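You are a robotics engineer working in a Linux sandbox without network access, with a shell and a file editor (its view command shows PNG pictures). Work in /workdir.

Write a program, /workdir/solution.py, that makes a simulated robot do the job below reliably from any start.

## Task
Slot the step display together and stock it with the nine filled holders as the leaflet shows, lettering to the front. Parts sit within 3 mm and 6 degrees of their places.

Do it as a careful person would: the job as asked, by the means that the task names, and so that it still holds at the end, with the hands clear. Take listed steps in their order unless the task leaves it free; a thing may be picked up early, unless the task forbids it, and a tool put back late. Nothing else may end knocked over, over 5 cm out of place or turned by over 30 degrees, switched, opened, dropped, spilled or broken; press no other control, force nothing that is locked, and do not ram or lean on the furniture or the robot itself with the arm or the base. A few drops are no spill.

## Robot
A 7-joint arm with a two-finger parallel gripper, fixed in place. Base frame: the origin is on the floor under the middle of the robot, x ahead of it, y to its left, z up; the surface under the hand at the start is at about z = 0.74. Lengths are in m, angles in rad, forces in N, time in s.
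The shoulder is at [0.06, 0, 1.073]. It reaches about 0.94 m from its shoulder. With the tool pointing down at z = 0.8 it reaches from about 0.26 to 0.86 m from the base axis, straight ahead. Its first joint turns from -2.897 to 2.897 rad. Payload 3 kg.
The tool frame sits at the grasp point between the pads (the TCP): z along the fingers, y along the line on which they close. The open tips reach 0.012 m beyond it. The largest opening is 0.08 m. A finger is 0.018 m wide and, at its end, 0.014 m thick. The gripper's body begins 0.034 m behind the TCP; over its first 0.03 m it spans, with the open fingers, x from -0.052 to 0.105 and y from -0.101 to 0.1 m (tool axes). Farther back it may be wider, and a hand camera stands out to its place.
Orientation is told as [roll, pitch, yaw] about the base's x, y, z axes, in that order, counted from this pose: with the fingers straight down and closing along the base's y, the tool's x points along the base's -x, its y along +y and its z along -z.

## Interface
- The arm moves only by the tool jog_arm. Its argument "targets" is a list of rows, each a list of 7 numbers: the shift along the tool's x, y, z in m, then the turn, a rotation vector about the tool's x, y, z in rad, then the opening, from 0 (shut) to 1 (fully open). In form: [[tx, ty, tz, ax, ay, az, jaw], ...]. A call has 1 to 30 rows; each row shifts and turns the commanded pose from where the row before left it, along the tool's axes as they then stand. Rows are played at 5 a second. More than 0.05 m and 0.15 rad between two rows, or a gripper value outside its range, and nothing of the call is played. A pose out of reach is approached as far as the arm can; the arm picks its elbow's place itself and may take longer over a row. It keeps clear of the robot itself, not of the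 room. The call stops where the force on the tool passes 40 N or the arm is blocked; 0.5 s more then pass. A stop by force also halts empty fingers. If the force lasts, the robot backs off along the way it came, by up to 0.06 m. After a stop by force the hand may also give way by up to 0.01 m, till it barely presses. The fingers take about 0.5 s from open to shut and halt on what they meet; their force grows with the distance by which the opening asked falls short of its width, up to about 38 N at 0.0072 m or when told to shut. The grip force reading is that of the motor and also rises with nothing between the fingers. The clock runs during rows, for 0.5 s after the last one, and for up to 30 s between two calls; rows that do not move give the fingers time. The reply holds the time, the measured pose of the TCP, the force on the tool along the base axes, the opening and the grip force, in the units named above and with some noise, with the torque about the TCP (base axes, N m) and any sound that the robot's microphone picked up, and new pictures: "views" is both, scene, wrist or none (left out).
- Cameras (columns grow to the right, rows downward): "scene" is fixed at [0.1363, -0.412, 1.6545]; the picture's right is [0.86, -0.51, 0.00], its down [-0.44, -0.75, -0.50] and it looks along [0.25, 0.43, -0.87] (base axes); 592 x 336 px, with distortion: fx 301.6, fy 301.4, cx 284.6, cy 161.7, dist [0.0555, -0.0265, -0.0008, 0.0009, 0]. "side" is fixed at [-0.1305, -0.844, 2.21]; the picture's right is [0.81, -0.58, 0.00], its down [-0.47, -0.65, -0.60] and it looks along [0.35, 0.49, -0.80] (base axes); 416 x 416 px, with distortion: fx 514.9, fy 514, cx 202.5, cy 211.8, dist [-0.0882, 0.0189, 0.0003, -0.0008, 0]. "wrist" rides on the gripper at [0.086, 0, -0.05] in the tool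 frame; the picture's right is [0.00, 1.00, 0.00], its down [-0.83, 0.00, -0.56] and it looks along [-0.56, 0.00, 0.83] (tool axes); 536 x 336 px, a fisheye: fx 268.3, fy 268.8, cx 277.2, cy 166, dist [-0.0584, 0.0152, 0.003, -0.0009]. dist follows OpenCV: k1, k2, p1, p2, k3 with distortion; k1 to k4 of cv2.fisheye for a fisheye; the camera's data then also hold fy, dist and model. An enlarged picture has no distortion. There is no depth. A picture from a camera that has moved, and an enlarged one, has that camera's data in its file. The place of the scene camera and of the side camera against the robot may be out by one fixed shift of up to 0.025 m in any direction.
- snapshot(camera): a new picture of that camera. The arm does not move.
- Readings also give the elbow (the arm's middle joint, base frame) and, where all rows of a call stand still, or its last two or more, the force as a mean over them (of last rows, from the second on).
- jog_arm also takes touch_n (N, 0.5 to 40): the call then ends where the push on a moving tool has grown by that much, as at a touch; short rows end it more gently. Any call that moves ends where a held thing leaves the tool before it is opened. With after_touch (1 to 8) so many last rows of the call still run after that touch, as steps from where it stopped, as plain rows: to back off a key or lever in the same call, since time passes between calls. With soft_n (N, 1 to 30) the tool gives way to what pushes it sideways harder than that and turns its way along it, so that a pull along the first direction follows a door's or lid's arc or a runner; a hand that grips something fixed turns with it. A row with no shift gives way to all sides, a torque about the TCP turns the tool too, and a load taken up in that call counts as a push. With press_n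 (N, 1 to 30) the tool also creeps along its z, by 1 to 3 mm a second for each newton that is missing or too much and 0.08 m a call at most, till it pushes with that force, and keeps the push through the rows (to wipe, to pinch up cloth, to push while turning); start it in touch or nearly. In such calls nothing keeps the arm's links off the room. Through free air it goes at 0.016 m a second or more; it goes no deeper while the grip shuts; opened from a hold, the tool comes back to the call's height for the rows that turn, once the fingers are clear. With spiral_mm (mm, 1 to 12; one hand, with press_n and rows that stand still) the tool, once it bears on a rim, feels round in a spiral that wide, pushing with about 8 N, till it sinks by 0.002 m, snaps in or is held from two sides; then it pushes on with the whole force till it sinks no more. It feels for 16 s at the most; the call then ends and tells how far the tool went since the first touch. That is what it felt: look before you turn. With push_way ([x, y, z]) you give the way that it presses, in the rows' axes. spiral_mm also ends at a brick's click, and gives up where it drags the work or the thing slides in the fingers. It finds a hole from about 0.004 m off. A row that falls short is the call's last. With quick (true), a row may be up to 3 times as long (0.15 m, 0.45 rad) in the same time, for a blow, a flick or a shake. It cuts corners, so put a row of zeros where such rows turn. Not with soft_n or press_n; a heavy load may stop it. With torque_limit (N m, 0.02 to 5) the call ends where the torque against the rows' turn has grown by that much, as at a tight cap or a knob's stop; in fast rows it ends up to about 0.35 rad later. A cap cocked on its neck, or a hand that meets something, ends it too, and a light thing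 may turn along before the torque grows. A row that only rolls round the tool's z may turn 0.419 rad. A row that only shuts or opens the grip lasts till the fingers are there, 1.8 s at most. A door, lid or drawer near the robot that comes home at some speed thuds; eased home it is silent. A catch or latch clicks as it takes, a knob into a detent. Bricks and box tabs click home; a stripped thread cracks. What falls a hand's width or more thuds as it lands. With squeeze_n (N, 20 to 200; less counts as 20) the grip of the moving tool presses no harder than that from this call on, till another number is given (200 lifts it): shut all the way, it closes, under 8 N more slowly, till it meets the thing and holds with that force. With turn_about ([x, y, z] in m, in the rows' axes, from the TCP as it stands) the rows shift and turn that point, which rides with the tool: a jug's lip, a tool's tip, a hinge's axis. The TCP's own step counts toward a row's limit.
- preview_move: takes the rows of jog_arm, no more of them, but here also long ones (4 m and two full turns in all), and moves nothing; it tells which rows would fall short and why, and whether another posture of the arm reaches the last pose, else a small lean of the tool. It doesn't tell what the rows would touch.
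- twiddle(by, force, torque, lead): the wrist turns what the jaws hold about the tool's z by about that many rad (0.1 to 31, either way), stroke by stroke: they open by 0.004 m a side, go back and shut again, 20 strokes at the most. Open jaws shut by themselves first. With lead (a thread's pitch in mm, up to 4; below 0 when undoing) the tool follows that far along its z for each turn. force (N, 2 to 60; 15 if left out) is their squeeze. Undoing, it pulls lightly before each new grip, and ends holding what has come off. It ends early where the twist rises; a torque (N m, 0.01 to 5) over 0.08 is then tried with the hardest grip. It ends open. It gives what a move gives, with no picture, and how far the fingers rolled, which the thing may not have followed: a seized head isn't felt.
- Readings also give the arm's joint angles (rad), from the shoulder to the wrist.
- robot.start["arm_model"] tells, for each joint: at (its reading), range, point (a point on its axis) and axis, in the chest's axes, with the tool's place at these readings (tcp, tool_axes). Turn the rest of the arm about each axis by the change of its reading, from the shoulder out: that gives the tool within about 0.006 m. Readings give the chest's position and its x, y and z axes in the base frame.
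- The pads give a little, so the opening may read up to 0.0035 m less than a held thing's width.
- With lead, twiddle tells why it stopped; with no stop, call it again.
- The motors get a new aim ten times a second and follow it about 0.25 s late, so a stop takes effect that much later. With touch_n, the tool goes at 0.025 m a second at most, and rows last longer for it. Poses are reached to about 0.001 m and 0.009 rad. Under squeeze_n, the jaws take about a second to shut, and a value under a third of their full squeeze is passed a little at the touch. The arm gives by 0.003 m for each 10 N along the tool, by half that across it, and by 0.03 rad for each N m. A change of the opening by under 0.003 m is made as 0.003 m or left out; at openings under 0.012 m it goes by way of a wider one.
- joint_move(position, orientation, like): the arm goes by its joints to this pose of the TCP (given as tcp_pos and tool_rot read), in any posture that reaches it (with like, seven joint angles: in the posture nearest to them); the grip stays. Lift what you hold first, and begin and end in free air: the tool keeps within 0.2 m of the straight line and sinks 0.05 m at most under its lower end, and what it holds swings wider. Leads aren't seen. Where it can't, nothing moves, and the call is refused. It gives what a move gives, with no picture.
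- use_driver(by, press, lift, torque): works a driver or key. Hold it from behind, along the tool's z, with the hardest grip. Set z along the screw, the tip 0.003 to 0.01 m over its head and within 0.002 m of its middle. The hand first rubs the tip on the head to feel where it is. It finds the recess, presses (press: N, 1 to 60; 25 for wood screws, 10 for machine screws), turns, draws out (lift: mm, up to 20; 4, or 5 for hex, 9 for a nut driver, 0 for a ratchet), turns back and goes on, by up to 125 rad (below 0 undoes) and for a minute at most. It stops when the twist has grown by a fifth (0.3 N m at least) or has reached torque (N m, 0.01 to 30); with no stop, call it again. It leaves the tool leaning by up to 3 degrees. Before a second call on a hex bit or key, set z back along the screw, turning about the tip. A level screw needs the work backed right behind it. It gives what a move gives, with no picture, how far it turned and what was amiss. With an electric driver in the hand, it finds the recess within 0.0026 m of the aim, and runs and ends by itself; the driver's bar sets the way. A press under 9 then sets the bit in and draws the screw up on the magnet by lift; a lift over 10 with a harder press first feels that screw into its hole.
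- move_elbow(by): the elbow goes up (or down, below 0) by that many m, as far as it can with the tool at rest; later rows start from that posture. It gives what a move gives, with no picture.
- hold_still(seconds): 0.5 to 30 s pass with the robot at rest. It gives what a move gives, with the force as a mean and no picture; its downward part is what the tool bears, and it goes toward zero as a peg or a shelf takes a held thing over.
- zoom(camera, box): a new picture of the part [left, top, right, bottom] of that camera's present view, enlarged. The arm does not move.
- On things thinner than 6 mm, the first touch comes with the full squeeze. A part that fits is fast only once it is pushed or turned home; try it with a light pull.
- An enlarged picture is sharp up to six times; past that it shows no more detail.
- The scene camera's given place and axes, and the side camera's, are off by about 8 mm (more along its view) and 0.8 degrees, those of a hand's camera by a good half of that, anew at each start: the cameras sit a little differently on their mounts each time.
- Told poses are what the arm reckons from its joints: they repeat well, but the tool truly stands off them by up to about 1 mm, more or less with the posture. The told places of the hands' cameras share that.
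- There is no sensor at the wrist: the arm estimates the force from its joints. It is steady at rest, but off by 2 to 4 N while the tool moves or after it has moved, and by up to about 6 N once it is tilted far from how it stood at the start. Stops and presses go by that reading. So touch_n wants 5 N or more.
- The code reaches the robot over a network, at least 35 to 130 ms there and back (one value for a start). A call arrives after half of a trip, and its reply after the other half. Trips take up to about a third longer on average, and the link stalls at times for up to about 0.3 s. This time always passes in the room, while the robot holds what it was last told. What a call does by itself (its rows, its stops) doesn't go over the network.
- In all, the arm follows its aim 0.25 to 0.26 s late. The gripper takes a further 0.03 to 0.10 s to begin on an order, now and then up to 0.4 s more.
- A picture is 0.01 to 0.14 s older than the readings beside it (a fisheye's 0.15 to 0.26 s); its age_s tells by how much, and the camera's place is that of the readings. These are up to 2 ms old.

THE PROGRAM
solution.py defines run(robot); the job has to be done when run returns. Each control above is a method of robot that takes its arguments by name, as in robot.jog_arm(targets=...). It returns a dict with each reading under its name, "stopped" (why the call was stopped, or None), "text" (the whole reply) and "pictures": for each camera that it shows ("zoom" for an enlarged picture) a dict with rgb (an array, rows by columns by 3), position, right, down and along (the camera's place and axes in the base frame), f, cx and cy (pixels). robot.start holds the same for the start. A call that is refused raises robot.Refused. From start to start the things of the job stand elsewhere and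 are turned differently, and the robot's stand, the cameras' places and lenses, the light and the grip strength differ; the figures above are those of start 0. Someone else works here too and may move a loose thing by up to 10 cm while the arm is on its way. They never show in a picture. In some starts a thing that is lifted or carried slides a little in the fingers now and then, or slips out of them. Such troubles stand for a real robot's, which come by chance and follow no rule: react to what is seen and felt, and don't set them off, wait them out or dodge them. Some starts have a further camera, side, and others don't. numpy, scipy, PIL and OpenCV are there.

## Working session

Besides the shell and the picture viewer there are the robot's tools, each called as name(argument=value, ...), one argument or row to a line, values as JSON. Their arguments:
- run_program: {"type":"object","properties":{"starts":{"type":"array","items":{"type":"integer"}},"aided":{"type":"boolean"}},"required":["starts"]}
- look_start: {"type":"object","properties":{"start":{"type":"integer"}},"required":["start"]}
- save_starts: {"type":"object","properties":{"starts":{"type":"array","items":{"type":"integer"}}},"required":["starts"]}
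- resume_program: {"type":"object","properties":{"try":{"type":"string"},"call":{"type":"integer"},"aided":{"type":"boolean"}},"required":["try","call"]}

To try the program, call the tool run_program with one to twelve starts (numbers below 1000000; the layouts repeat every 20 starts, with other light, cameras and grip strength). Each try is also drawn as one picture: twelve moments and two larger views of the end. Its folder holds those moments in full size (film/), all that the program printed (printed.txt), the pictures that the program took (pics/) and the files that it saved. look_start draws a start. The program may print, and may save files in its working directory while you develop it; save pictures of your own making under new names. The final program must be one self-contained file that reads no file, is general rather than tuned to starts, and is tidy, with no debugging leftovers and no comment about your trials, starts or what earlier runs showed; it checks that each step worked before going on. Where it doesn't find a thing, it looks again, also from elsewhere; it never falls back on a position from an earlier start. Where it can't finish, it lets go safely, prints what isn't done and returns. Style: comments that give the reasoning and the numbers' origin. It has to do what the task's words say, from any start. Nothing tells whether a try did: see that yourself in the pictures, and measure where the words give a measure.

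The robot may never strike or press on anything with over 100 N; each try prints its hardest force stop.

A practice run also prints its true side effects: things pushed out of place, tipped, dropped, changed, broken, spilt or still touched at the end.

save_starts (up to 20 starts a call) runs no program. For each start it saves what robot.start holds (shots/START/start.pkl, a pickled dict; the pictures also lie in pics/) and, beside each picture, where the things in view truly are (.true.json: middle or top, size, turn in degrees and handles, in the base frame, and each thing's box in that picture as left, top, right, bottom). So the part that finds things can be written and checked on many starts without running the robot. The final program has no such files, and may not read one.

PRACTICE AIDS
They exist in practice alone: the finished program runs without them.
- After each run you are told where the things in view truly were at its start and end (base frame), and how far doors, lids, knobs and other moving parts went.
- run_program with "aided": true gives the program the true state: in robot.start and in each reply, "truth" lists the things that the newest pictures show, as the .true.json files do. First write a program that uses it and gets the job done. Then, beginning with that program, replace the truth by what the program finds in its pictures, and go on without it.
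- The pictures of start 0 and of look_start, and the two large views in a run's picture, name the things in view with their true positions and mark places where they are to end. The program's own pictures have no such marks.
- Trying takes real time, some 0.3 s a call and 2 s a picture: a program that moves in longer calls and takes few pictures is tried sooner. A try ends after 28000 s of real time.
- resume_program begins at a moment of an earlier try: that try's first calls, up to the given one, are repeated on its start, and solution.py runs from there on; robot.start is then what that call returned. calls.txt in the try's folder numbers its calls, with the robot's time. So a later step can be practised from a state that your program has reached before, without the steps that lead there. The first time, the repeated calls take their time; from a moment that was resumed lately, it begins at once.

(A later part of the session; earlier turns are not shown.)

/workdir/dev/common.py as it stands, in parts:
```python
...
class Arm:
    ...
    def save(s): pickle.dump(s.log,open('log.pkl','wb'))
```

View /tmp/ends_038.png

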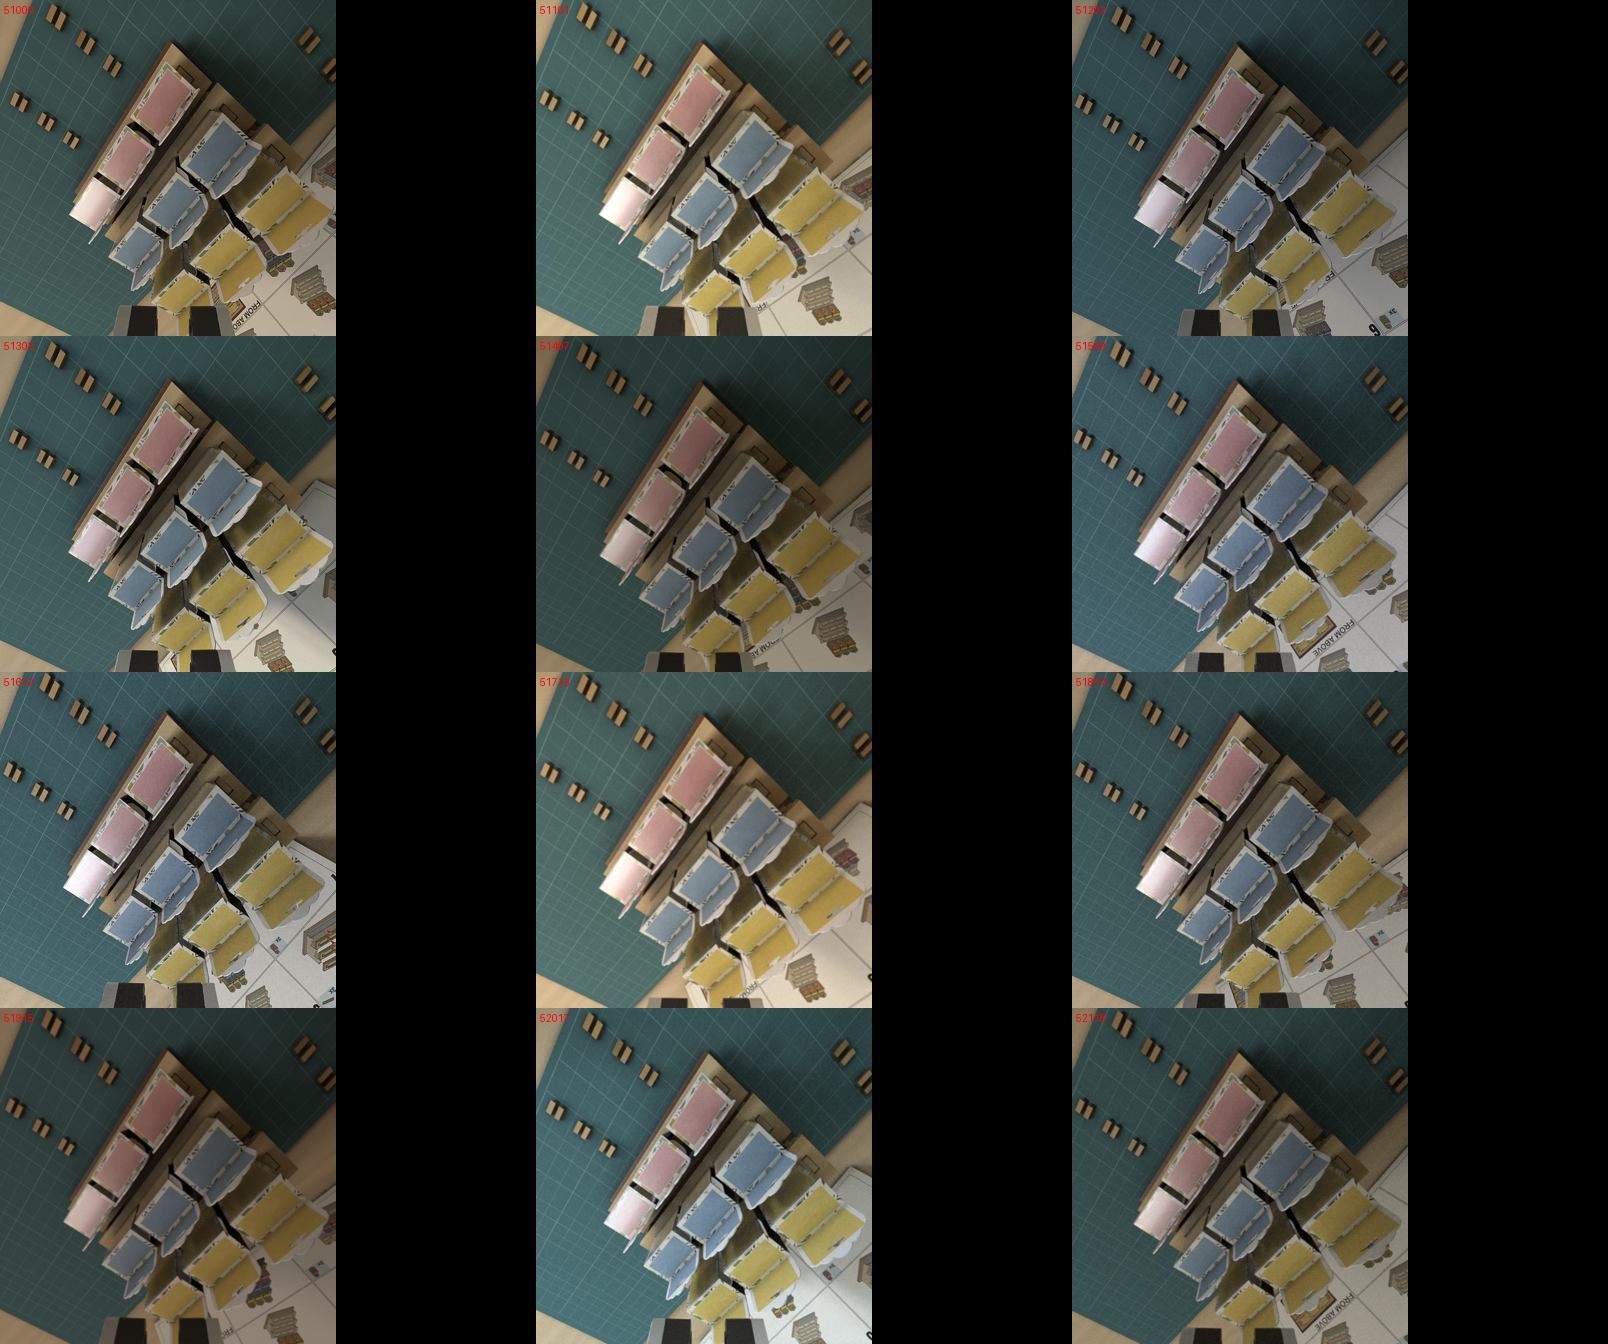

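```bash
cd /workdir && cat runs/038_start51407/printed.txt; grep -v "jog_arm$\|zoom$\|snapshot$\|hold_still$\|preview_move$" runs/038_start51407/calls.txt | head -30; cat src/h_job.py
```

```text
Setback: stopped in row 1: the force on the tool passed its limit at 40 N (the readings are from after the stop)
Setback: stopped in row 1: the held thing left the tool
Setback: the fingers have missed the holder
Setback: stopped in row 1: the held thing left the tool
Done.
229 364.9 s joint_move
400 692.7 s joint_move
553 1002.8 s joint_move
703 1323.1 s joint_move
# --------------------------------------------------------------------- job


class Seat:
    """A place in the display, in the base's frame, and what belongs there."""

    def __init__(self, name, shape, colour, position):
        self.name, self.shape, self.colour, self.pose = name, shape, colour, pose(position)

    def hover(self, grip):
        """Where, from the seat, the part is held for a picture of both.

        A panel would hide its own slot, so it is held beside it, away from
        the camera. A shelf keeps off the next step, which is 1 behind it.
        """
        camera_side = np.sign((inverse(grip) @ MOUNT)[1, 3] + 0.2 * self.pose[1, 3])
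        return pose((-8 * (self.shape is SHELF), -14 * camera_side * (self.shape is PANEL),
                     HANDLING[self.shape].depth + 10))

    def takes(self, part):
        return part.shape is self.shape and part.colour == self.colour


def leaflet_steps():
    """The leaflet's steps after the first, which is the base as it lies."""
    tiers = list(zip(("front", "middle", "back"), STEP_X, STEP_Z))
    panels = [Seat(f"{side} side panel", PANEL, "plain", (0, y, 0))
              for side, y in (("right", -PANEL_Y), ("left", PANEL_Y))]
    # Rails go in from the front, so that the palm never hangs over a higher one.
    rails = [Seat(f"{tier} rail", RAIL, colour, (x + NOTCH_X, 0, z))
             for (tier, x, z), colour in zip(tiers, ("green", "plain", "plain"))]
    # So do the shelves: one that slips then lands on another, not on the bare steps.
    shelves = [Seat(f"{tier} shelf", SHELF, "plain", (x, 0, z + SHELF_THICKNESS)) for tier, x, z in tiers]
    rows = [[Seat(f"{colour} holder ({tier} {side})", HOLDER, colour, (x, y, z + SHELF_THICKNESS - POCKET_DEPTH))
             for side, y in zip(("right", "centre", "left"), POCKET_Y)]
            for (tier, x, z), colour in zip(tiers[::-1], ("yellow", "blue", "pink"))]
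    return [panels, rails, shelves, *rows]


class Job(Rescuer):
    def __init__(self, robot):
        super().__init__(robot)
        self.steps = leaflet_steps()
        self.most = 0           # parts that have been home at one time

    def free_seats(self):
        """For each of the leaflet's unfinished steps, the seats still to fill."""
        filled = [part.seat for part in self.seated]
        return [seats for step in self.steps if (seats := [seat for seat in step if seat not in filled])]

    def seats_for(self, part):
        """The seats into which a part may go now."""
        return [seat for seat in self.free_seats()[0] if seat.takes(part)]

    def to_come(self):
        """The parts that the display still lacks, as they will stand."""
        return [Part(seat.shape, self.base.pose @ seat.pose) for seats in self.free_seats() for seat in seats]

    def measure_seat(self, seat, picture):
        """The seat's pose, from the parts that it is cut into.

        Seat and held part are measured in one picture, so that the errors of
        the arm and of the camera's mount cancel.
        """
        if seat.shape is HOLDER:
            shelves = [part for part in self.seated if part.shape is SHELF]
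            # Where its neighbours hide a holder's shelf, they and the other shelves stand in for that.
            choices = [[shelf for shelf in shelves if shelf.seat.pose[0, 3] == seat.pose[0, 3]],
                       [*shelves, *filter(seat.takes, self.seated)]]
        else:
            panels = [part for part in self.seated if part.shape is PANEL and seat.shape is not PANEL]
            choices = [panels + [self.base] * (seat.shape is not SHELF)]
        for members in choices:
            found = self.fit_display(members, [picture], (3, 3, 0, 0, 0, 0), (1, 1, 0.3, 0.002, 0.002, 0.003),
                                     self.base.pose @ seat.pose)
            note("  seat", found.support, difference(self.base.pose @ seat.pose, found.pose @ seat.pose) * U)  #D
            if found.support > GLIMPSED:
                return found.pose @ seat.pose
        raise Setback(f"the place of the {seat.name} isn't seen clearly")

    def sink(self, place, offset):
        """One try at lowering the held part into a place. Tells whether it got there.

        The margins grow with the depth: a rail's height in the fingers is the least sure.
        """
        arm, handling = self.arm, HANDLING[self.held.shape]
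        depth = handling.depth
        arm.align(place @ pose((*offset, depth + 2.5)), handling.tolerance, self.grip)
        arm.rise((place - arm.tool @ self.grip)[2, 3] - max(0.7, 0.14 * depth - 0.5), step=1.5, touch_n=TOUCH_N)
        note(" sink", offset, difference(place, arm.tool @ self.grip) * U, arm.reply["force"])  #D
        if (arm.tool @ self.grip - place)[2, 3] > max(2.5, 0.27 * depth):
            return False
        # Caught at one end, a part would have given way in the fingers.
        self.look_at_load(place[:3, 3])
        proud = transform(inverse(place), self.held.corners) - self.held.shape.corners
        note("  proud", proud[:, 2].min(), proud[:, 2].max())  #D
        return proud[:, 2].max() < min(0.45 * depth + 0.5, 8)

    def insert(self, seat):
        handling, hover, nominal = HANDLING[seat.shape], seat.hover(self.grip), self.grip
        # A holder comes in low, from the front and from its free side.
        beside = [np.sign(seat.pose[1, 3] - part.seat.pose[1, 3]) for part in self.seated
                  if seat.takes(part) and abs(seat.pose[1, 3] - part.seat.pose[1, 3]) < 60]
        entry = pose({HOLDER: (-8, 12 * sum(beside), 0), RAIL: (0, RAIL_ASIDE, 0)}.get(seat.shape, (0, 0, 0))) @ hover
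        self.carry(self.base.pose @ seat.pose @ entry @ inverse(self.grip))
        before = self.base.pose @ inverse(self.grip)
        if not self.follow_display([self.look_at_load(self.base.corners)]):
            raise Setback("the display isn't where it was")
        place = self.base.pose @ seat.pose
        if norm(difference(nominal, self.grip)[3:]) > 0.25:
            raise Setback(f"the {seat.shape.name} has swung in the fingers")
        if abs(difference(before, self.base.pose @ inverse(self.grip))).max() > 2:
            self.carry(place @ entry @ inverse(self.grip))
        for attempt, offset in enumerate(handling.offsets):
            self.lower(place @ hover @ inverse(self.grip))
            place = self.measure_seat(seat, self.look_at_load(transform(place, seat.shape.corners)))
            if self.sink(place, offset):
                break
            height = (self.arm.tool @ self.grip - place)[2, 3]
            if seat.shape is RAIL and attempt > 2 and height < 16:
                # Its notches miss the panels. It stands in theirs, 13 deep, to be seen and taken anew.
                self.lose(self.let_go())
                self.withdraw()
                raise Setback(f"the {seat.name} only goes in half way")
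            self.arm.rise(handling.depth + 6 - height, step=6)
        else:
            raise Setback(f"the {seat.name} doesn't go in")
        part = self.let_go()
        part.pose, part.seat = self.base.pose @ seat.pose, seat
        self.withdraw()
        if not self.sits(part, [self.arm.look(part.corners)], place):
            self.lose(part)
            raise Setback(f"the {seat.name} doesn't seem to sit in its place")

    def sits(self, part, pictures, place):
        """Whether a part shows in its place, and no pose well beside that fits clearly better."""
        others = self.without(part)
        home = locate(Part(part.shape, place), pictures, others,
                      (1.6, 1.6, 0, 0, 0, 0), (1, 1, 0.4, 0.004, 0.004, 0.03))
        found = locate(home, pictures, others, (4, 4, 8, 0, 0, 0), (3, 3, 3, 0.05, 0.05, 0.05))
        astray = norm(found.corners - home.corners).max() > 6 and found.support > home.support + 0.1
        note(" placed", part.shape.name, home.support, found.support, difference(place, home.pose) * U, norm(found.corners - home.corners).max())  #D
        return home.support > GLIMPSED and not astray

    def inspect(self):
        """Check from two sides that the parts which nothing holds down still sit in their places."""
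        target = transform(self.base.pose, (0, 0, 90))
        pictures = [self.view(target, 140, 270, heading(self.base.pose) + yaw, 0.1) for yaw in (0.9, -0.9)]
        self.follow_display(pictures)
        kinds = [step[0].shape for step in self.steps if any(part.seat in step for part in self.seated)]
        for part in self.seated:
            # A fallen part may hide one that is in its place.
            shown = sum(len(visible_edges(picture, part, self.parts)[0]) for picture in pictures)
            if part.shape is kinds[-1] and shown > 60 and not self.sits(part, pictures, part.pose):
                self.lose(part)

    def find_lost(self):
        """Look for each lost part where it was last seen, and then all round that."""
        while self.lost:
            last = self.lost[0]
            hints = [self.base.pose @ seat.pose for seat in self.free_seats()[0] if seat.shape is last.shape]
            finds = []
            for spot in [last.middle, *ring(last.middle, 190)[self.retry % 2::2]]:
                finds.append(self.search(last, hints, spot, 0.35 * (self.retry % 3 - 1)))
                # Any two long edges look much like a rail.
                if finds[-1].support > SEEN + 0.08 * (last.shape is RAIL):
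                    break
            part = best(finds)
            if part.support < SEEN:
                self.lost.append(self.lost.pop(0))
                raise Setback(f"a {last.shape.name} is nowhere to be seen")
            self.lost.pop(0)
            for seat in itertools.chain(*self.free_seats()):
                place = self.base.pose @ seat.pose
                if seat.takes(part) and norm(part.corners - transform(place, seat.shape.corners)).max() < 2.5:
                    part.pose, part.seat = place, seat
            self.parts.append(part)

    def take_stock(self):
        if self.mat is None:
            self.find_mat()
        pictures = self.overview(max(self.retry - 1, 0))
        if self.base is None or not (self.follow_display(pictures) or self.loose or self.seated):
            self.find_base(pictures)
        known = self.loose
        self.find_lost()
        # What has fallen may have pushed other parts, or knocked them over.
        for part in known:
            found = locate(part, pictures, self.parts, (6, 6, 0, 0, 0, 0.06), RESTING)
            note("  still", part.shape.name, found.support, norm(found.corners - part.corners).max())  #D
            if found.support < GLIMPSED:
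                self.lose(part)
            else:
                part.pose = found.pose
        if self.seated:
            self.inspect()
        self.find_lost()
        self.survey(pictures)

    def astray(self, part):
        """Whether a loose part lies tipped, or on another, or where the stocked display would shut it in."""
        if part.tilt > 0.05 or any(overlapping(part, other) and other.middle[2] < part.middle[2]
                                   for other in [self.base, *self.loose]):
            return True
        stocking = self.free_seats()[0][0].shape is HOLDER
        return stocking and not self.grasps(part, part.pose, self.without(part) + self.to_come())

    def room_for(self, part):
        """How high a part may be put down and what it must keep clear of: the next to go in may lie anywhere."""
        if part.shape is not HOLDER and self.seats_for(part):
            return self.floor + 20, []
        return self.floor + RACK_HEIGHT + 1, self.to_come()

    def rescue(self, part, keep_clear=()):
        """Bring a part that lies astray one move nearer to its place. Tells whether a way was found."""
        arm, others, (highest, obstacles) = self.arm, self.without(part), self.room_for(part)
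        room = highest, [*obstacles, *keep_clear]
        if part.colour == "green":
            self.face_lettering_forward(part)
        holds = list(itertools.islice(self.holds(part, others), 80))
        # Panels and rails don't stand well alone, so they go straight in if the hand has room there.
        for hold, seat in itertools.product(holds, self.seats_for(part)[:{PANEL: 2, RAIL: 1}.get(part.shape, 0)]):
            grip, width = hold.last
            tools = [self.base.pose @ seat.pose @ place @ inverse(grip) for place in (np.eye(4), seat.hover(grip))]
            if (hold.stands and strain(raised(tools[0], 40)) < 0.9
                    and all(hand_fits(tool, width + SPARE, others, 2) for tool in tools)
                    and arm.reaches(*hold.via, raised(tools[0], 60), tools[0])):
                note("== RESCUE to", seat.name, hold.width, lean(hold.tool), lean(tools[0]))  #D
                self.take_up(part, hold)
                if lean(inverse(self.grip)) < STEEPEST:
                    self.insert(seat)
                else:       # it has snapped flat between the pads, the wrong way up
                    self.put_down(room)
                return True
        usable = (hold for hold in holds if ways_down(part.shape, *hold.last) and arm.reaches(*hold.via))
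        for hold in itertools.islice(usable, 12):
            if self.resting_place(part, *hold.last, room, hold.via) is not None:
                note("== RESCUE", part.shape.name, hold.width, hold.stands, lean(hold.tool), hold.tool[2, 1], inverse(hold.grip)[:3, 3])  #D
                self.take_up(part, hold)
                self.put_down(room)
                return True
        note("!! no rescue", part.shape.name, len(holds))  #D
        movable = [other for other in self.loose if other is not part and not self.seats_for(other)]
        return not keep_clear and any(self.rescue(other, [room]) for other, room in self.blockers(part, movable))

    def advance(self, seats):
        """Put one part into one of the seats, or first clear up a part that lies astray."""
        shape = seats[0].shape
        # The nearest go first and so make room; but the right slot is the
        # easier to reach, so it gets the panel that is harder to.
        wanted = sorted(filter(seats[0].takes, self.loose),
                        key=lambda part: norm(part.middle - self.base.middle), reverse=shape is PANEL)
        for parts in (sorted(filter(self.astray, self.loose), key=lambda part: -part.middle[2]), wanted):
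            for part in filter(seats[0].takes, parts):
                place = self.base.pose @ seats[0].pose
                if part.colour == "green" and self.grasps(part, part.pose, self.without(part)):
                    self.face_lettering_forward(part)
                if shape is SHELF and not self.grasps(part, place, self.without(part)):
                    part.pose = part.pose @ HALF_TURN
                for grasp in self.grasps(part, place, self.without(part)):
                    way = [backed_off(part.pose @ grasp, height) for height in (80, 0)]
                    if (self.retry or part.tilt > 0.05) and not self.arm.reaches(*way):
                        continue
                    # A row of holders fills towards the camera, which so sees the free pocket.
                    seat = seats[-1 if shape is HOLDER and (grasp @ MOUNT)[1, 3] < 0 else 0]
                    note("==", seat.name, self.arm.reply["time_s"])  #D
                    self.pick(part, grasp, HANDLING[shape].width)
                    self.look_at_load()
                    self.lift()
                    return self.insert(seat)
            if any(map(self.rescue, parts)):
                return self.find_lost()
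        if seats[0].colour != seats[-1].colour:
            # A name board that has fallen between the other rails goes in after them.
            return self.advance(seats[1:])
        raise Setback(f"no part for the {seats[0].name} is in sight and in reach")

    def build(self):
        while steps := self.free_seats():
            count = len(self.seated)
            # Each part that lies astray may take two moves to clear up.
            for _ in range(14):
                self.advance(steps[0])
                if len(self.seated) > count:
                    break
            else:
                raise Setback(f"the {steps[0][0].name} can't be brought upright")
            if len(self.seated) > self.most:
                self.retry, self.most = 0, len(self.seated)
        self.inspect()
        if self.lost:
            raise Setback("a holder has left its place")

    def free_hand(self):
        """After a setback: put down what is still held, note where a part has fallen, and draw back."""
        arm = self.arm
        if self.holding() and (arm.wound_up or "out of reach" in arm.reply["text"] and self.retry > 1):
            self.draw_back()
        arm.settle()
        if self.holding():
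            self.put_down(self.room_for(self.held))
        elif self.held:
            part, self.held = self.held, None
            part.pose = arm.tool @ self.grip
            self.lose(part)
        self.draw_back()

    def work(self):
        """Go on until it is done, or until six tries in a row have brought no further part home."""
        while self.retry < 9:
            try:
                if self.retry:
                    self.free_hand()
                if self.retry < 7:
                    self.take_stock()
                    self.build()
                return
            except (Setback, self.robot.Refused) as reason:
                print("Setback:", reason)
                note("!! SETBACK", reason)  #D
                self.retry += 1


def run(robot):
    job = Job(robot)
    job.work()
    undone = [seat.name for seats in job.free_seats() for seat in seats]
    print("Not done: " + ", ".join(undone) if undone else "Done.")
```

View /workdir/runs/038_start51407/film.png

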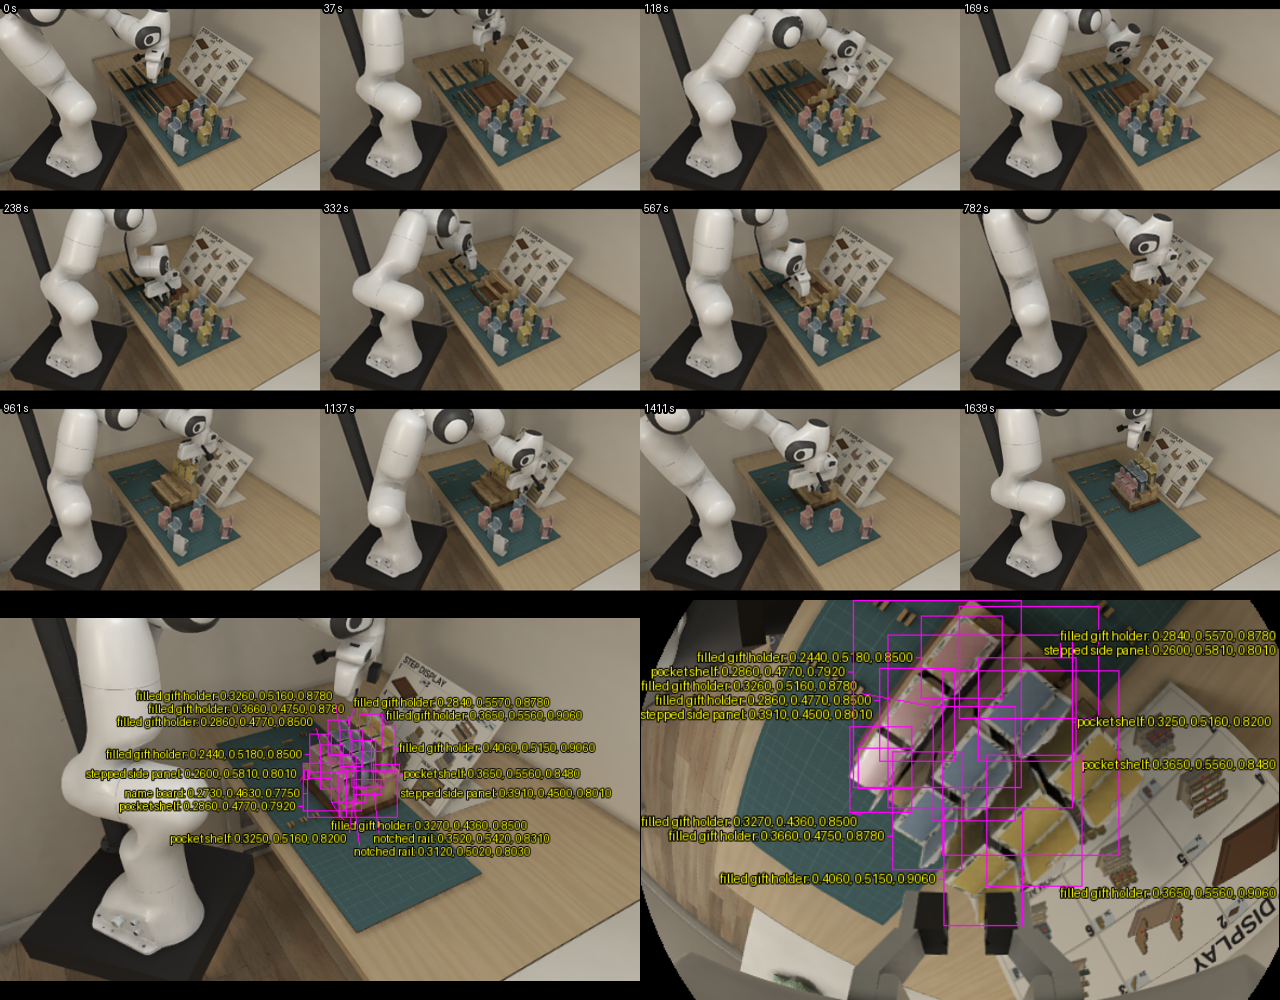

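```bash
cd /workdir && sed -n 195,231p runs/038_start51407/calls.txt | tr '\n' ';'; echo; sed -n 385,401p runs/038_start51407/calls.txt | tr '\n' ';'; echo; sed -n 535,554p runs/038_start51407/calls.txt | tr '\n' ';'; echo; sed -n 690,704p runs/038_start51407/calls.txt | tr '\n' ';'; echo; ls runs/038_start51407/pics/*.png | sed 's/.*\///' | tr '\n' ' '; cat runs/038_start51407/pics/902_zoom.json
```

```text
195 316.1 s jog_arm;196 321.1 s jog_arm;197 322.2 s hold_still;198 322.3 s zoom;199 323.6 s jog_arm;200 324.9 s jog_arm;201 326.0 s jog_arm;202 327.1 s hold_still;203 327.2 s zoom;204 332.2 s jog_arm;205 333.6 s jog_arm;206 334.4 s jog_arm;207 335.5 s hold_still;208 336.6 s hold_still;209 336.7 s zoom;210 338.1 s jog_arm;211 339.9 s jog_arm;212 340.7 s jog_arm;213 341.8 s hold_still;214 341.9 s zoom;215 345.8 s preview_move;216 348.4 s jog_arm;217 349.5 s hold_still;218 349.6 s zoom;219 351.5 s jog_arm;220 352.7 s jog_arm;221 353.4 s jog_arm;222 354.4 s jog_arm;223 355.6 s jog_arm;224 357.0 s jog_arm;225 358.0 s jog_arm;226 359.0 s jog_arm;227 360.8 s jog_arm;228 363.8 s jog_arm;229 364.9 s joint_move;230 367.5 s jog_arm;231 368.6 s hold_still;
385 671.8 s hold_still;386 671.9 s zoom;387 673.3 s jog_arm;388 674.5 s jog_arm;389 676.7 s jog_arm;390 678.0 s jog_arm;391 679.0 s hold_still;392 679.1 s zoom;393 681.3 s jog_arm;394 682.5 s jog_arm;395 683.5 s hold_still;396 684.6 s jog_arm;397 685.4 s jog_arm;398 687.3 s jog_arm;399 690.7 s jog_arm;400 692.7 s joint_move;401 696.5 s jog_arm;
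535 978.5 s jog_arm;536 979.5 s hold_still;537 979.6 s zoom;538 983.1 s jog_arm;539 984.1 s jog_arm;540 984.9 s jog_arm;541 986.0 s hold_still;542 986.0 s zoom;543 987.5 s jog_arm;544 989.9 s jog_arm;545 991.0 s jog_arm;546 992.2 s jog_arm;547 993.4 s jog_arm;548 994.5 s hold_still;549 995.5 s jog_arm;550 996.3 s jog_arm;551 998.3 s jog_arm;552 1001.7 s jog_arm;553 1002.8 s joint_move;554 1006.6 s jog_arm;
690 1300.1 s zoom;691 1301.5 s jog_arm;692 1303.7 s jog_arm;693 1304.9 s jog_arm;694 1306.0 s hold_still;695 1306.1 s zoom;696 1311.8 s jog_arm;697 1313.0 s jog_arm;698 1314.1 s hold_still;699 1315.1 s jog_arm;700 1315.9 s jog_arm;701 1317.7 s jog_arm;702 1321.1 s jog_arm;703 1323.1 s joint_move;704 1326.9 s jog_arm;
000_scene.png 000_side.png 000_wrist.png 002_wrist.png 006_wrist.png 009_zoom.png 013_zoom.png 017_zoom.png 020_zoom.png 024_zoom.png 029_zoom.png 033_zoom.png 036_zoom.png 040_zoom.png 044_zoom.png 047_zoom.png 051_zoom.png 059_zoom.png 065_zoom.png 071_zoom.png 076_zoom.png 087_zoom.png 096_zoom.png 102_zoom.png 108_zoom.png 114_zoom.png 121_zoom.png 124_zoom.png 129_zoom.png 135_zoom.png 139_zoom.png 144_zoom.png 150_zoom.png 154_zoom.png 158_zoom.png 163_zoom.png 169_zoom.png 174_zoom.png 180_zoom.png 184_zoom.png 188_zoom.png 196_zoom.png 202_zoom.png 207_zoom.png 213_zoom.png 217_zoom.png 220_zoom.png 229_zoom.png 234_zoom.png 241_zoom.png 246_zoom.png 250_zoom.png 265_zoom.png 269_zoom.png 272_zoom.png 275_zoom.png 278_zoom.png 281_zoom.png 285_zoom.png 288_zoom.png 291_zoom.png 294_zoom.png 298_zoom.png 301_zoom.png 304_zoom.png 307_zoom.png 311_zoom.png 314_zoom.png 320_zoom.png 325_zoom.png 331_zoom.png 334_zoom.png 341_zoom.png 348_zoom.png 353_zoom.png 358_zoom.png 364_zoom.png 367_zoom.png 383_zoom.png 390_zoom.png 395_zoom.png 400_zoom.png 406_zoom.png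 409_zoom.png 417_zoom.png 423_zoom.png 429_zoom.png 435_zoom.png 446_zoom.png 449_zoom.png 454_zoom.png 457_zoom.png 460_zoom.png 463_zoom.png 466_zoom.png 469_zoom.png 472_zoom.png 476_zoom.png 479_zoom.png 482_zoom.png 485_zoom.png 489_zoom.png 492_zoom.png 495_zoom.png 502_zoom.png 507_zoom.png 512_zoom.png 515_zoom.png 520_zoom.png 526_zoom.png 531_zoom.png 538_zoom.png 543_zoom.png 547_zoom.png 552_zoom.png 557_zoom.png 562_zoom.png 567_zoom.png 573_zoom.png 576_zoom.png 582_zoom.png 587_zoom.png 592_zoom.png 606_zoom.png 609_zoom.png 613_zoom.png 616_zoom.png 619_zoom.png 622_zoom.png 625_zoom.png 628_zoom.png 631_zoom.png 634_zoom.png 638_zoom.png 641_zoom.png 644_zoom.png 647_zoom.png 650_zoom.png 653_zoom.png 660_zoom.png 665_zoom.png 670_zoom.png 674_zoom.png 678_zoom.png 683_zoom.png 688_zoom.png 693_zoom.png 699_zoom.png 702_zoom.png 706_zoom.png 711_zoom.png 716_zoom.png 721_zoom.png 727_zoom.png 730_zoom.png 735_zoom.png 740_zoom.png 745_zoom.png 750_zoom.png 761_zoom.png 764_zoom.png 767_zoom.png 771_zoom.png 774_zoom.png 777_zoom.png 780_zoom.png 783_zoom.png 786_zoom.png 789_zoom.png 792_zoom.png 795_zoom.png 798_zoom.png 802_zoom.png 805_zoom.png 808_zoom.png 814_zoom.png 819_zoom.png 823_zoom.png 827_zoom.png 836_zoom.png 841_zoom.png 846_zoom.png 852_zoom.png 857_zoom.png 860_zoom.png 865_zoom.png 870_zoom.png 875_zoom.png 880_zoom.png 885_zoom.png 888_zoom.png 893_zoom.png 899_zoom.png 902_zoom.png 905_zoom.png {"position": [0.3358, 0.4307, 1.1008], "right": [-0.9933, -0.1148, -0.0045], "down": [-0.1031, 0.8728, 0.4771], "along": [-0.0509, 0.4744, -0.8788], "f": 407.1, "cx": 277.4, "cy": 378.9, "age_s": 0.19}
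```

```bash
cd /workdir && cat src/e_arm.py
```

```text
# --------------------------------------------------------------------- arm

SHOULDER = np.array([60.0, 0.0, 1073.0])
FULL_OPENING = 80.0
EASY_STRETCH = 690.0
# The hand camera's nominal mount, from the robot's data.
MOUNT = np.array([[0, -0.8271, -0.5621, 86.0],
                  [1, 0, 0, 0],
                  [0, -0.5621, 0.8271, -50.0],
                  [0, 0, 0, 1]])


class Setback(Exception):
    """A step didn't work; it can be tried again after a fresh look."""


class Slip(Setback):
    """The robot has felt a part leave its fingers."""


def bearing(position):
    return np.arctan2(position[1] - SHOULDER[1], position[0] - SHOULDER[0])


def wrist_angles(tool):
    """Roll, pitch and yaw, the yaw unwound the way the last joint must take it.

    That joint allows yaws of -2.08 to 3.65 from the arm's bearing, so the
    cut lies in the middle of the sector it can't pass.
    """
    roll, pitch, yaw = Rotation.from_matrix((tool @ FINGERS_DOWN)[:3, :3]).as_euler("xyz")
    cut = bearing(tool[:3, 3]) - 2.36
    return np.array([roll, pitch, cut + (yaw - cut) % (2 * np.pi)])


def stretch(tool):
    """Shoulder-to-wrist distance. The wrist is 207 behind the TCP and 88 aside."""
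    axis = tool[..., :3, 2]
    line = tool[..., :3, 3] - 207 * axis - SHOULDER
    return np.hypot((line * axis).sum(axis=-1), norm(np.cross(line, axis)) - 88)


def strain(tool):
    """0 for a comfortable pose, 1 at a limit of the arm.

    Upper arm and forearm span 200 to 719, and a straight elbow steers badly.
    """
    yaw = wrist_angles(tool)[2] - bearing(tool[:3, 3] - 207 * tool[:3, 2])
    return max(0.0, (stretch(tool) - EASY_STRETCH) / 26, (230 - stretch(tool)) / 30, (abs(yaw - 0.785) - 2.75) / 0.2)


def drawn_in(tool, limit):
    """The pose moved level towards the shoulder until the stretch is within the limit."""
    inward = -pose(turn=(0, 0, bearing(tool[:3, 3])))[:3, 0]
    for _ in range(3):
        tool = pose(inward * max(stretch(tool) - limit, 0)) @ tool
    return tool


def backed_off(tool, height):
    """The pose raised by a height, within the plane of the pads."""
    across = tool[:3, 1]
    return pose(height * ((0, 0, 1) - across[2] * across) / max(1 - across[2] ** 2, 0.4)) @ tool


def between(first, last, step):
    """Tool poses from after the first to the last, within a row's limits."""
    start, end = (np.r_[tool[:3, 3], wrist_angles(tool)] for tool in (first, last))
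    change = end - start
    count = int(np.ceil(max(norm(change[:3]) / step, norm(change[3:]) / 0.12, 1) - 1e-6))
    return [tool_pose(position, yaw, pitch, roll)
            for *position, roll, pitch, yaw in np.linspace(start, end, count + 1)[1:]]


class Arm:
    """Absolute moves on top of jog_arm, and pictures from the hand camera."""

    def __init__(self, robot):
        self.robot = robot
        self.camera_error, self.cast = np.eye(4), np.zeros(2)
        self.shift_bias, self.turn_bias = np.zeros(3), np.zeros(3)
        self.reply = robot.hold_still(seconds=0.5)
        self.settled = True
        self.wide = self.glance()
        self.opening = self.gap

    @property
    def gap(self):
        return 1000 * self.reply["finger_gap"]

    @property
    def tool(self):
        """The measured TCP pose, made to agree with the hand camera's readings."""
        roll, pitch, yaw = self.reply["tool_rot"]
        position = 1000 * np.array(self.reply["tcp_pos"]) + self.shift_bias
        return pose(position, self.turn_bias) @ tool_pose((0, 0, 0), yaw, pitch, roll)

    @property
    def wound_up(self):
        """Under an upright upper arm, joints 1 and 3 can wind up against each other; so can 5 and 7."""
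        joints = np.array(self.reply["joint angles"])
        slack = abs(joints[:, None] - self.robot.start["arm_model"]["range"]).min(axis=1)
        return abs(joints[2]) > 1.4 or slack[[0, 4, 6]].min() < 0.02

    def way(self, goals, step):
        way = [self.tool]
        for goal in goals:
            way += between(way[-1], goal, step)
        return way

    def rows(self, way):
        scale = np.array([1e-3] * 3 + [1] * 3)
        return [[*(difference(a, b) * scale).tolist(), min(self.opening / FULL_OPENING, 1.0)]
                for a, b in zip(way, way[1:])]

    def reaches(self, *goals):
        """Whether the arm could go through the goals from where it is."""
        way = self.way(goals, 200.0)
        stride = len(way) // 20 + 1
        kept = [tool for index, tool in enumerate(way)
                if index % stride == 0 or any(np.allclose(tool, goal) for goal in goals)]
        text = self.robot.preview_move(targets=self.rows(kept))["text"]
        note("   preview", text[:200].replace("\n", " "))  #D
        return "every row is in reach" in text

    def go(self, *goals, step=40.0, rest=0, **options):
        """Move through the goals, step mm a row. Tells whether it ended at an expected touch."""
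        way = self.way(goals, step)
        rows = self.rows(way + [way[-1]] * rest)
        self.settled = False
        for first in range(0, len(rows), 30):
            self.reply = self.robot.jog_arm(targets=rows[first:first + 30], **options)
            stop = self.reply["stopped"]
            if stop and "as much as was asked" in stop:
                return True
            if stop:
                raise (Slip if "left the tool" in stop else Setback)(stop.split(";")[0])
            if "out of reach" in self.reply["text"]:
                raise Setback("a pose is out of reach")
        return False

    def unwind(self, tool):
        """Go by the joints to a pose, in the posture with the elbow up and the other joints straight."""
        self.reply = self.robot.joint_move(position=(tool[:3, 3] / 1000).tolist(),
                                           orientation=wrist_angles(tool).tolist(),
                                           like=[float(bearing(tool[:3, 3])), -0.4, 0, 2.5, 0, 1.05, 0])
        self.settled = False

    def rise(self, height, **options):
        return self.go(raised(self.tool, height), **options)

    def align(self, place, tolerance, carried=np.eye(4)):
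        """Bring a frame that the tool carries to a place, within a tolerance on each axis.

        The arm leaves out shifts under 1 mm and turns under 0.009 rad, but
        makes them as part of a larger move; so each correction comes down
        from above, and where the tool has to turn, with a twist and from
        the front, where a shelf has room for that.
        """
        for attempt in range(30):
            miss = difference(self.tool @ carried, place)
            wide = abs(miss) > np.array(tolerance) * (1 + 0.05 * attempt)
            note("   align", miss * U)  #D
            if not wide.any():
                return
            # Half of a small miss is the chance of the last landing.
            shift, turn = (part * (0.5 if norm(part) < least else 1.0)
                           for part, least in ((miss[:3], 1.5), (miss[3:], 0.012)))
            turning = wide[3:].any()
            goal = self.tool @ carried @ pose(shift, turn * turning)
            detour = raised(goal @ pose((-4 * turning, 0, 0), (0, 0, 0.025 * turning)), 3)
            self.go(detour @ inverse(carried), goal @ inverse(carried), step=10, rest=1)
        raise Setback("the arm doesn't come to rest on its aim")

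    def set_opening(self, opening):
        self.opening = opening
        return self.go(rest=2)

    def picture(self, shot):
        picture = Picture(shot, self.camera_error, gap=self.gap)
        picture.tool, picture.cast = picture.told @ inverse(MOUNT), self.cast
        measured = self.tool
        self.shift_bias += picture.tool[:3, 3] - measured[:3, 3]
        self.turn_bias += Rotation.from_matrix(picture.tool[:3, :3] @ measured[:3, :3].T).as_rotvec()
        return picture

    def settle(self):
        """Pictures are older than the readings, so they are taken at rest."""
        for _ in range(0 if self.settled else 4):
            before, self.reply = self.tool, self.robot.hold_still(seconds=0.5)
            change = difference(before, self.tool)
            if norm(change[:3]) < 0.7 and norm(change[3:]) < 0.004:
                break
            note("   unsettled", change * U)  #D
        self.settled = True

    def glance(self):
        self.settle()
        return self.picture(self.robot.snapshot(camera="wrist")["pictures"]["wrist"])

    def look(self, points, margin=8):
        """An enlarged picture that frames the points."""
        self.settle()
        size = np.array(self.wide.rgb.shape[1::-1])
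        pixels = self.wide.project(points, self.tool @ MOUNT @ self.camera_error)
        low = np.clip(pixels.min(axis=0) - margin, 0, size - 40)
        high = np.clip(pixels.max(axis=0) + margin, low + 40, size)
        box = [int(value) for value in (*low, *high)]
        return self.picture(self.robot.zoom(camera="wrist", box=box)["pictures"]["zoom"])


def viewpoint(target, distance, yaw, pitch):
    """The tool pose that sees the target in the part of the view clear of the fingers.

    That is 0.42 rad from the tool's z. Where the arm is too short, the view
    is taken flatter, which brings the wrist in.
    """
    sight = np.array([-np.sin(0.42), 0, np.cos(0.42)])
    for change in sorted(np.arange(-1.0, 1.01, 0.05), key=abs):
        tool = tool_pose(target, yaw, pitch + change) @ pose(-MOUNT[:3, 3] - distance * sight)
        if strain(tool) < 0.35:
            return tool
    return None
```

```bash
cd /workdir && cat > dev/mont.py <<'E'
import sys,glob
from PIL import Image, ImageDraw
d=sys.argv[1]; ns=sys.argv[2:]
W,H=536,400
im=Image.new('RGB',(W*3,H*((len(ns)+2)//3)))
for i,n in enumerate(ns):
    a=Image.open(glob.glob(f'runs/{d}/pics/{int(n):03d}_*.png')[0]).convert('RGB'); s=min(W/a.width,H/a.height); a=a.resize((int(a.width*s),int(a.height*s))); ImageDraw.Draw(a).text((4,4),n,fill=(255,0,0))
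    im.paste(a,(W*(i%3),H*(i//3)))
im.save('/tmp/mont.png')
E
python3 dev/mont.py 038_start51407 220 229 234 241 582 587 592 606 609; for n in 229 234 241 587 592; do cat runs/038_start51407/pics/${n}_zoom.json; echo; done
```

```text
{"position": [0.4196, 0.475, 0.9025], "right": [-0.7044, -0.7098, 0.0003], "down": [-0.6667, 0.6617, 0.3431], "along": [-0.2438, 0.2414, -0.9393], "f": 383.3, "cx": 278.9, "cy": 240.6, "age_s": 0.196}
{"position": [0.4201, 0.4746, 0.947], "right": [-0.7045, -0.7097, -0.0001], "down": [-0.6666, 0.6617, 0.3431], "along": [-0.2434, 0.2418, -0.9393], "f": 444.3, "cx": 262.3, "cy": 199.4, "age_s": 0.173}
{"position": [0.0511, 0.62, 0.8405], "right": [-0.7078, 0.7064, 0.0027], "down": [0.584, 0.5831, 0.5647], "along": [0.3974, 0.4013, -0.8253], "f": 239.9, "cx": 273.9, "cy": 216.2, "age_s": 0.179}
{"position": [0.4792, 0.4662, 1.0521], "right": [-0.7053, -0.7089, 0.0011], "down": [-0.5863, 0.5841, 0.5614], "along": [-0.3986, 0.3952, -0.8276], "f": 779.2, "cx": 161.0, "cy": 272.9, "age_s": 0.193}
{"position": [0.5274, 0.3388, 0.9388], "right": [-0.6983, -0.7157, -0.0103], "down": [-0.596, 0.5734, 0.5622], "along": [-0.3965, 0.3987, -0.827], "f": 719.9, "cx": 389.4, "cy": 238.7, "age_s": 0.178}
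```

View /tmp/mont.png

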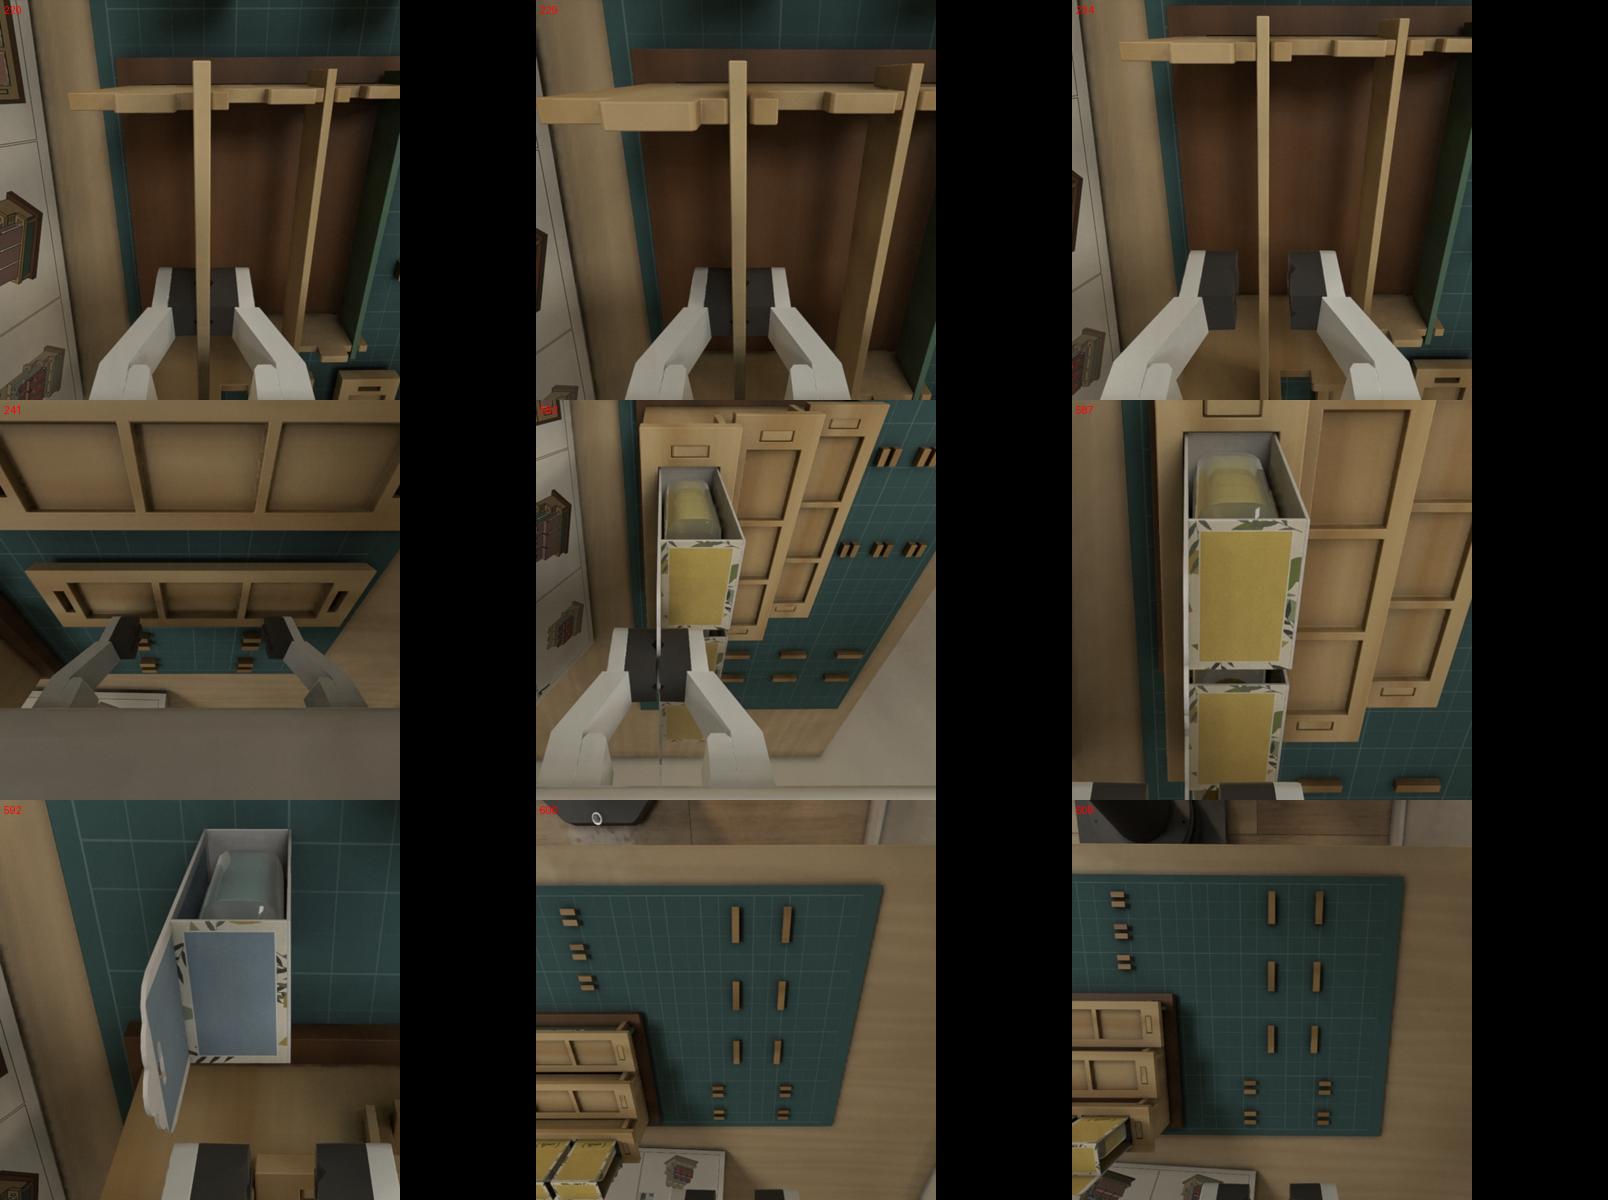

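```bash
cd /workdir && cmp solution.py dev/solution_v9.py && python3 dev/mont.py 038_start51407 241 246 250 320 325 331 653 660 665; for n in 241 246 250 320 325 331 592 660 665; do echo -n "$n "; cat runs/038_start51407/pics/${n}_zoom.json; echo; done
```

```text
241 {"position": [0.0511, 0.62, 0.8405], "right": [-0.7078, 0.7064, 0.0027], "down": [0.584, 0.5831, 0.5647], "along": [0.3974, 0.4013, -0.8253], "f": 239.9, "cx": 273.9, "cy": 216.2, "age_s": 0.179}
246 {"position": [0.0512, 0.6193, 0.8198], "right": [-0.7078, 0.7064, 0.0039], "down": [0.5847, 0.5827, 0.5644], "along": [0.3964, 0.4017, -0.8255], "f": 157.7, "cx": 274.8, "cy": 197.7, "age_s": 0.204}
250 {"position": [0.0586, 0.6214, 0.8271], "right": [-0.708, 0.7062, 0.0036], "down": [0.5843, 0.5829, 0.5648], "along": [0.3968, 0.4019, -0.8253], "f": 158.8, "cx": 276.0, "cy": 197.2, "age_s": 0.179}
320 {"position": [0.0584, 0.6219, 0.8402], "right": [-0.7038, 0.7104, 0.0001], "down": [0.5842, 0.5787, 0.5692], "along": [0.4043, 0.4007, -0.8222], "f": 240.9, "cx": 272.7, "cy": 216.2, "age_s": 0.197}
325 {"position": [0.0588, 0.6227, 0.8196], "right": [-0.704, 0.7102, 0.005], "down": [0.5879, 0.5789, 0.5651], "along": [0.3984, 0.4008, -0.8251], "f": 156.3, "cx": 273.6, "cy": 200.6, "age_s": 0.18}
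331 {"position": [0.2212, 0.4097, 0.8713], "right": [-0.7089, 0.7053, 0.0004], "down": [0.5814, 0.584, 0.5666], "along": [0.3993, 0.4019, -0.8241], "f": 125.0, "cx": 267.8, "cy": 267.8, "age_s": 0.188}
592 {"position": [0.5274, 0.3388, 0.9388], "right": [-0.6983, -0.7157, -0.0103], "down": [-0.596, 0.5734, 0.5622], "along": [-0.3965, 0.3987, -0.827], "f": 719.9, "cx": 389.4, "cy": 238.7, "age_s": 0.178}
660 {"position": [0.5494, 0.3615, 0.9395], "right": [-0.6981, -0.716, -0.0073], "down": [-0.5943, 0.5737, 0.5637], "along": [-0.3995, 0.3978, -0.8259], "f": 725.4, "cx": 168.0, "cy": 238.7, "age_s": 0.172}
665 {"position": [0.5496, 0.3619, 0.9073], "right": [-0.6981, -0.7159, -0.0068], "down": [-0.594, 0.5738, 0.5638], "along": [-0.3997, 0.3977, -0.8259], "f": 447.3, "cx": 166.7, "cy": 160.7, "age_s": 0.176}
```

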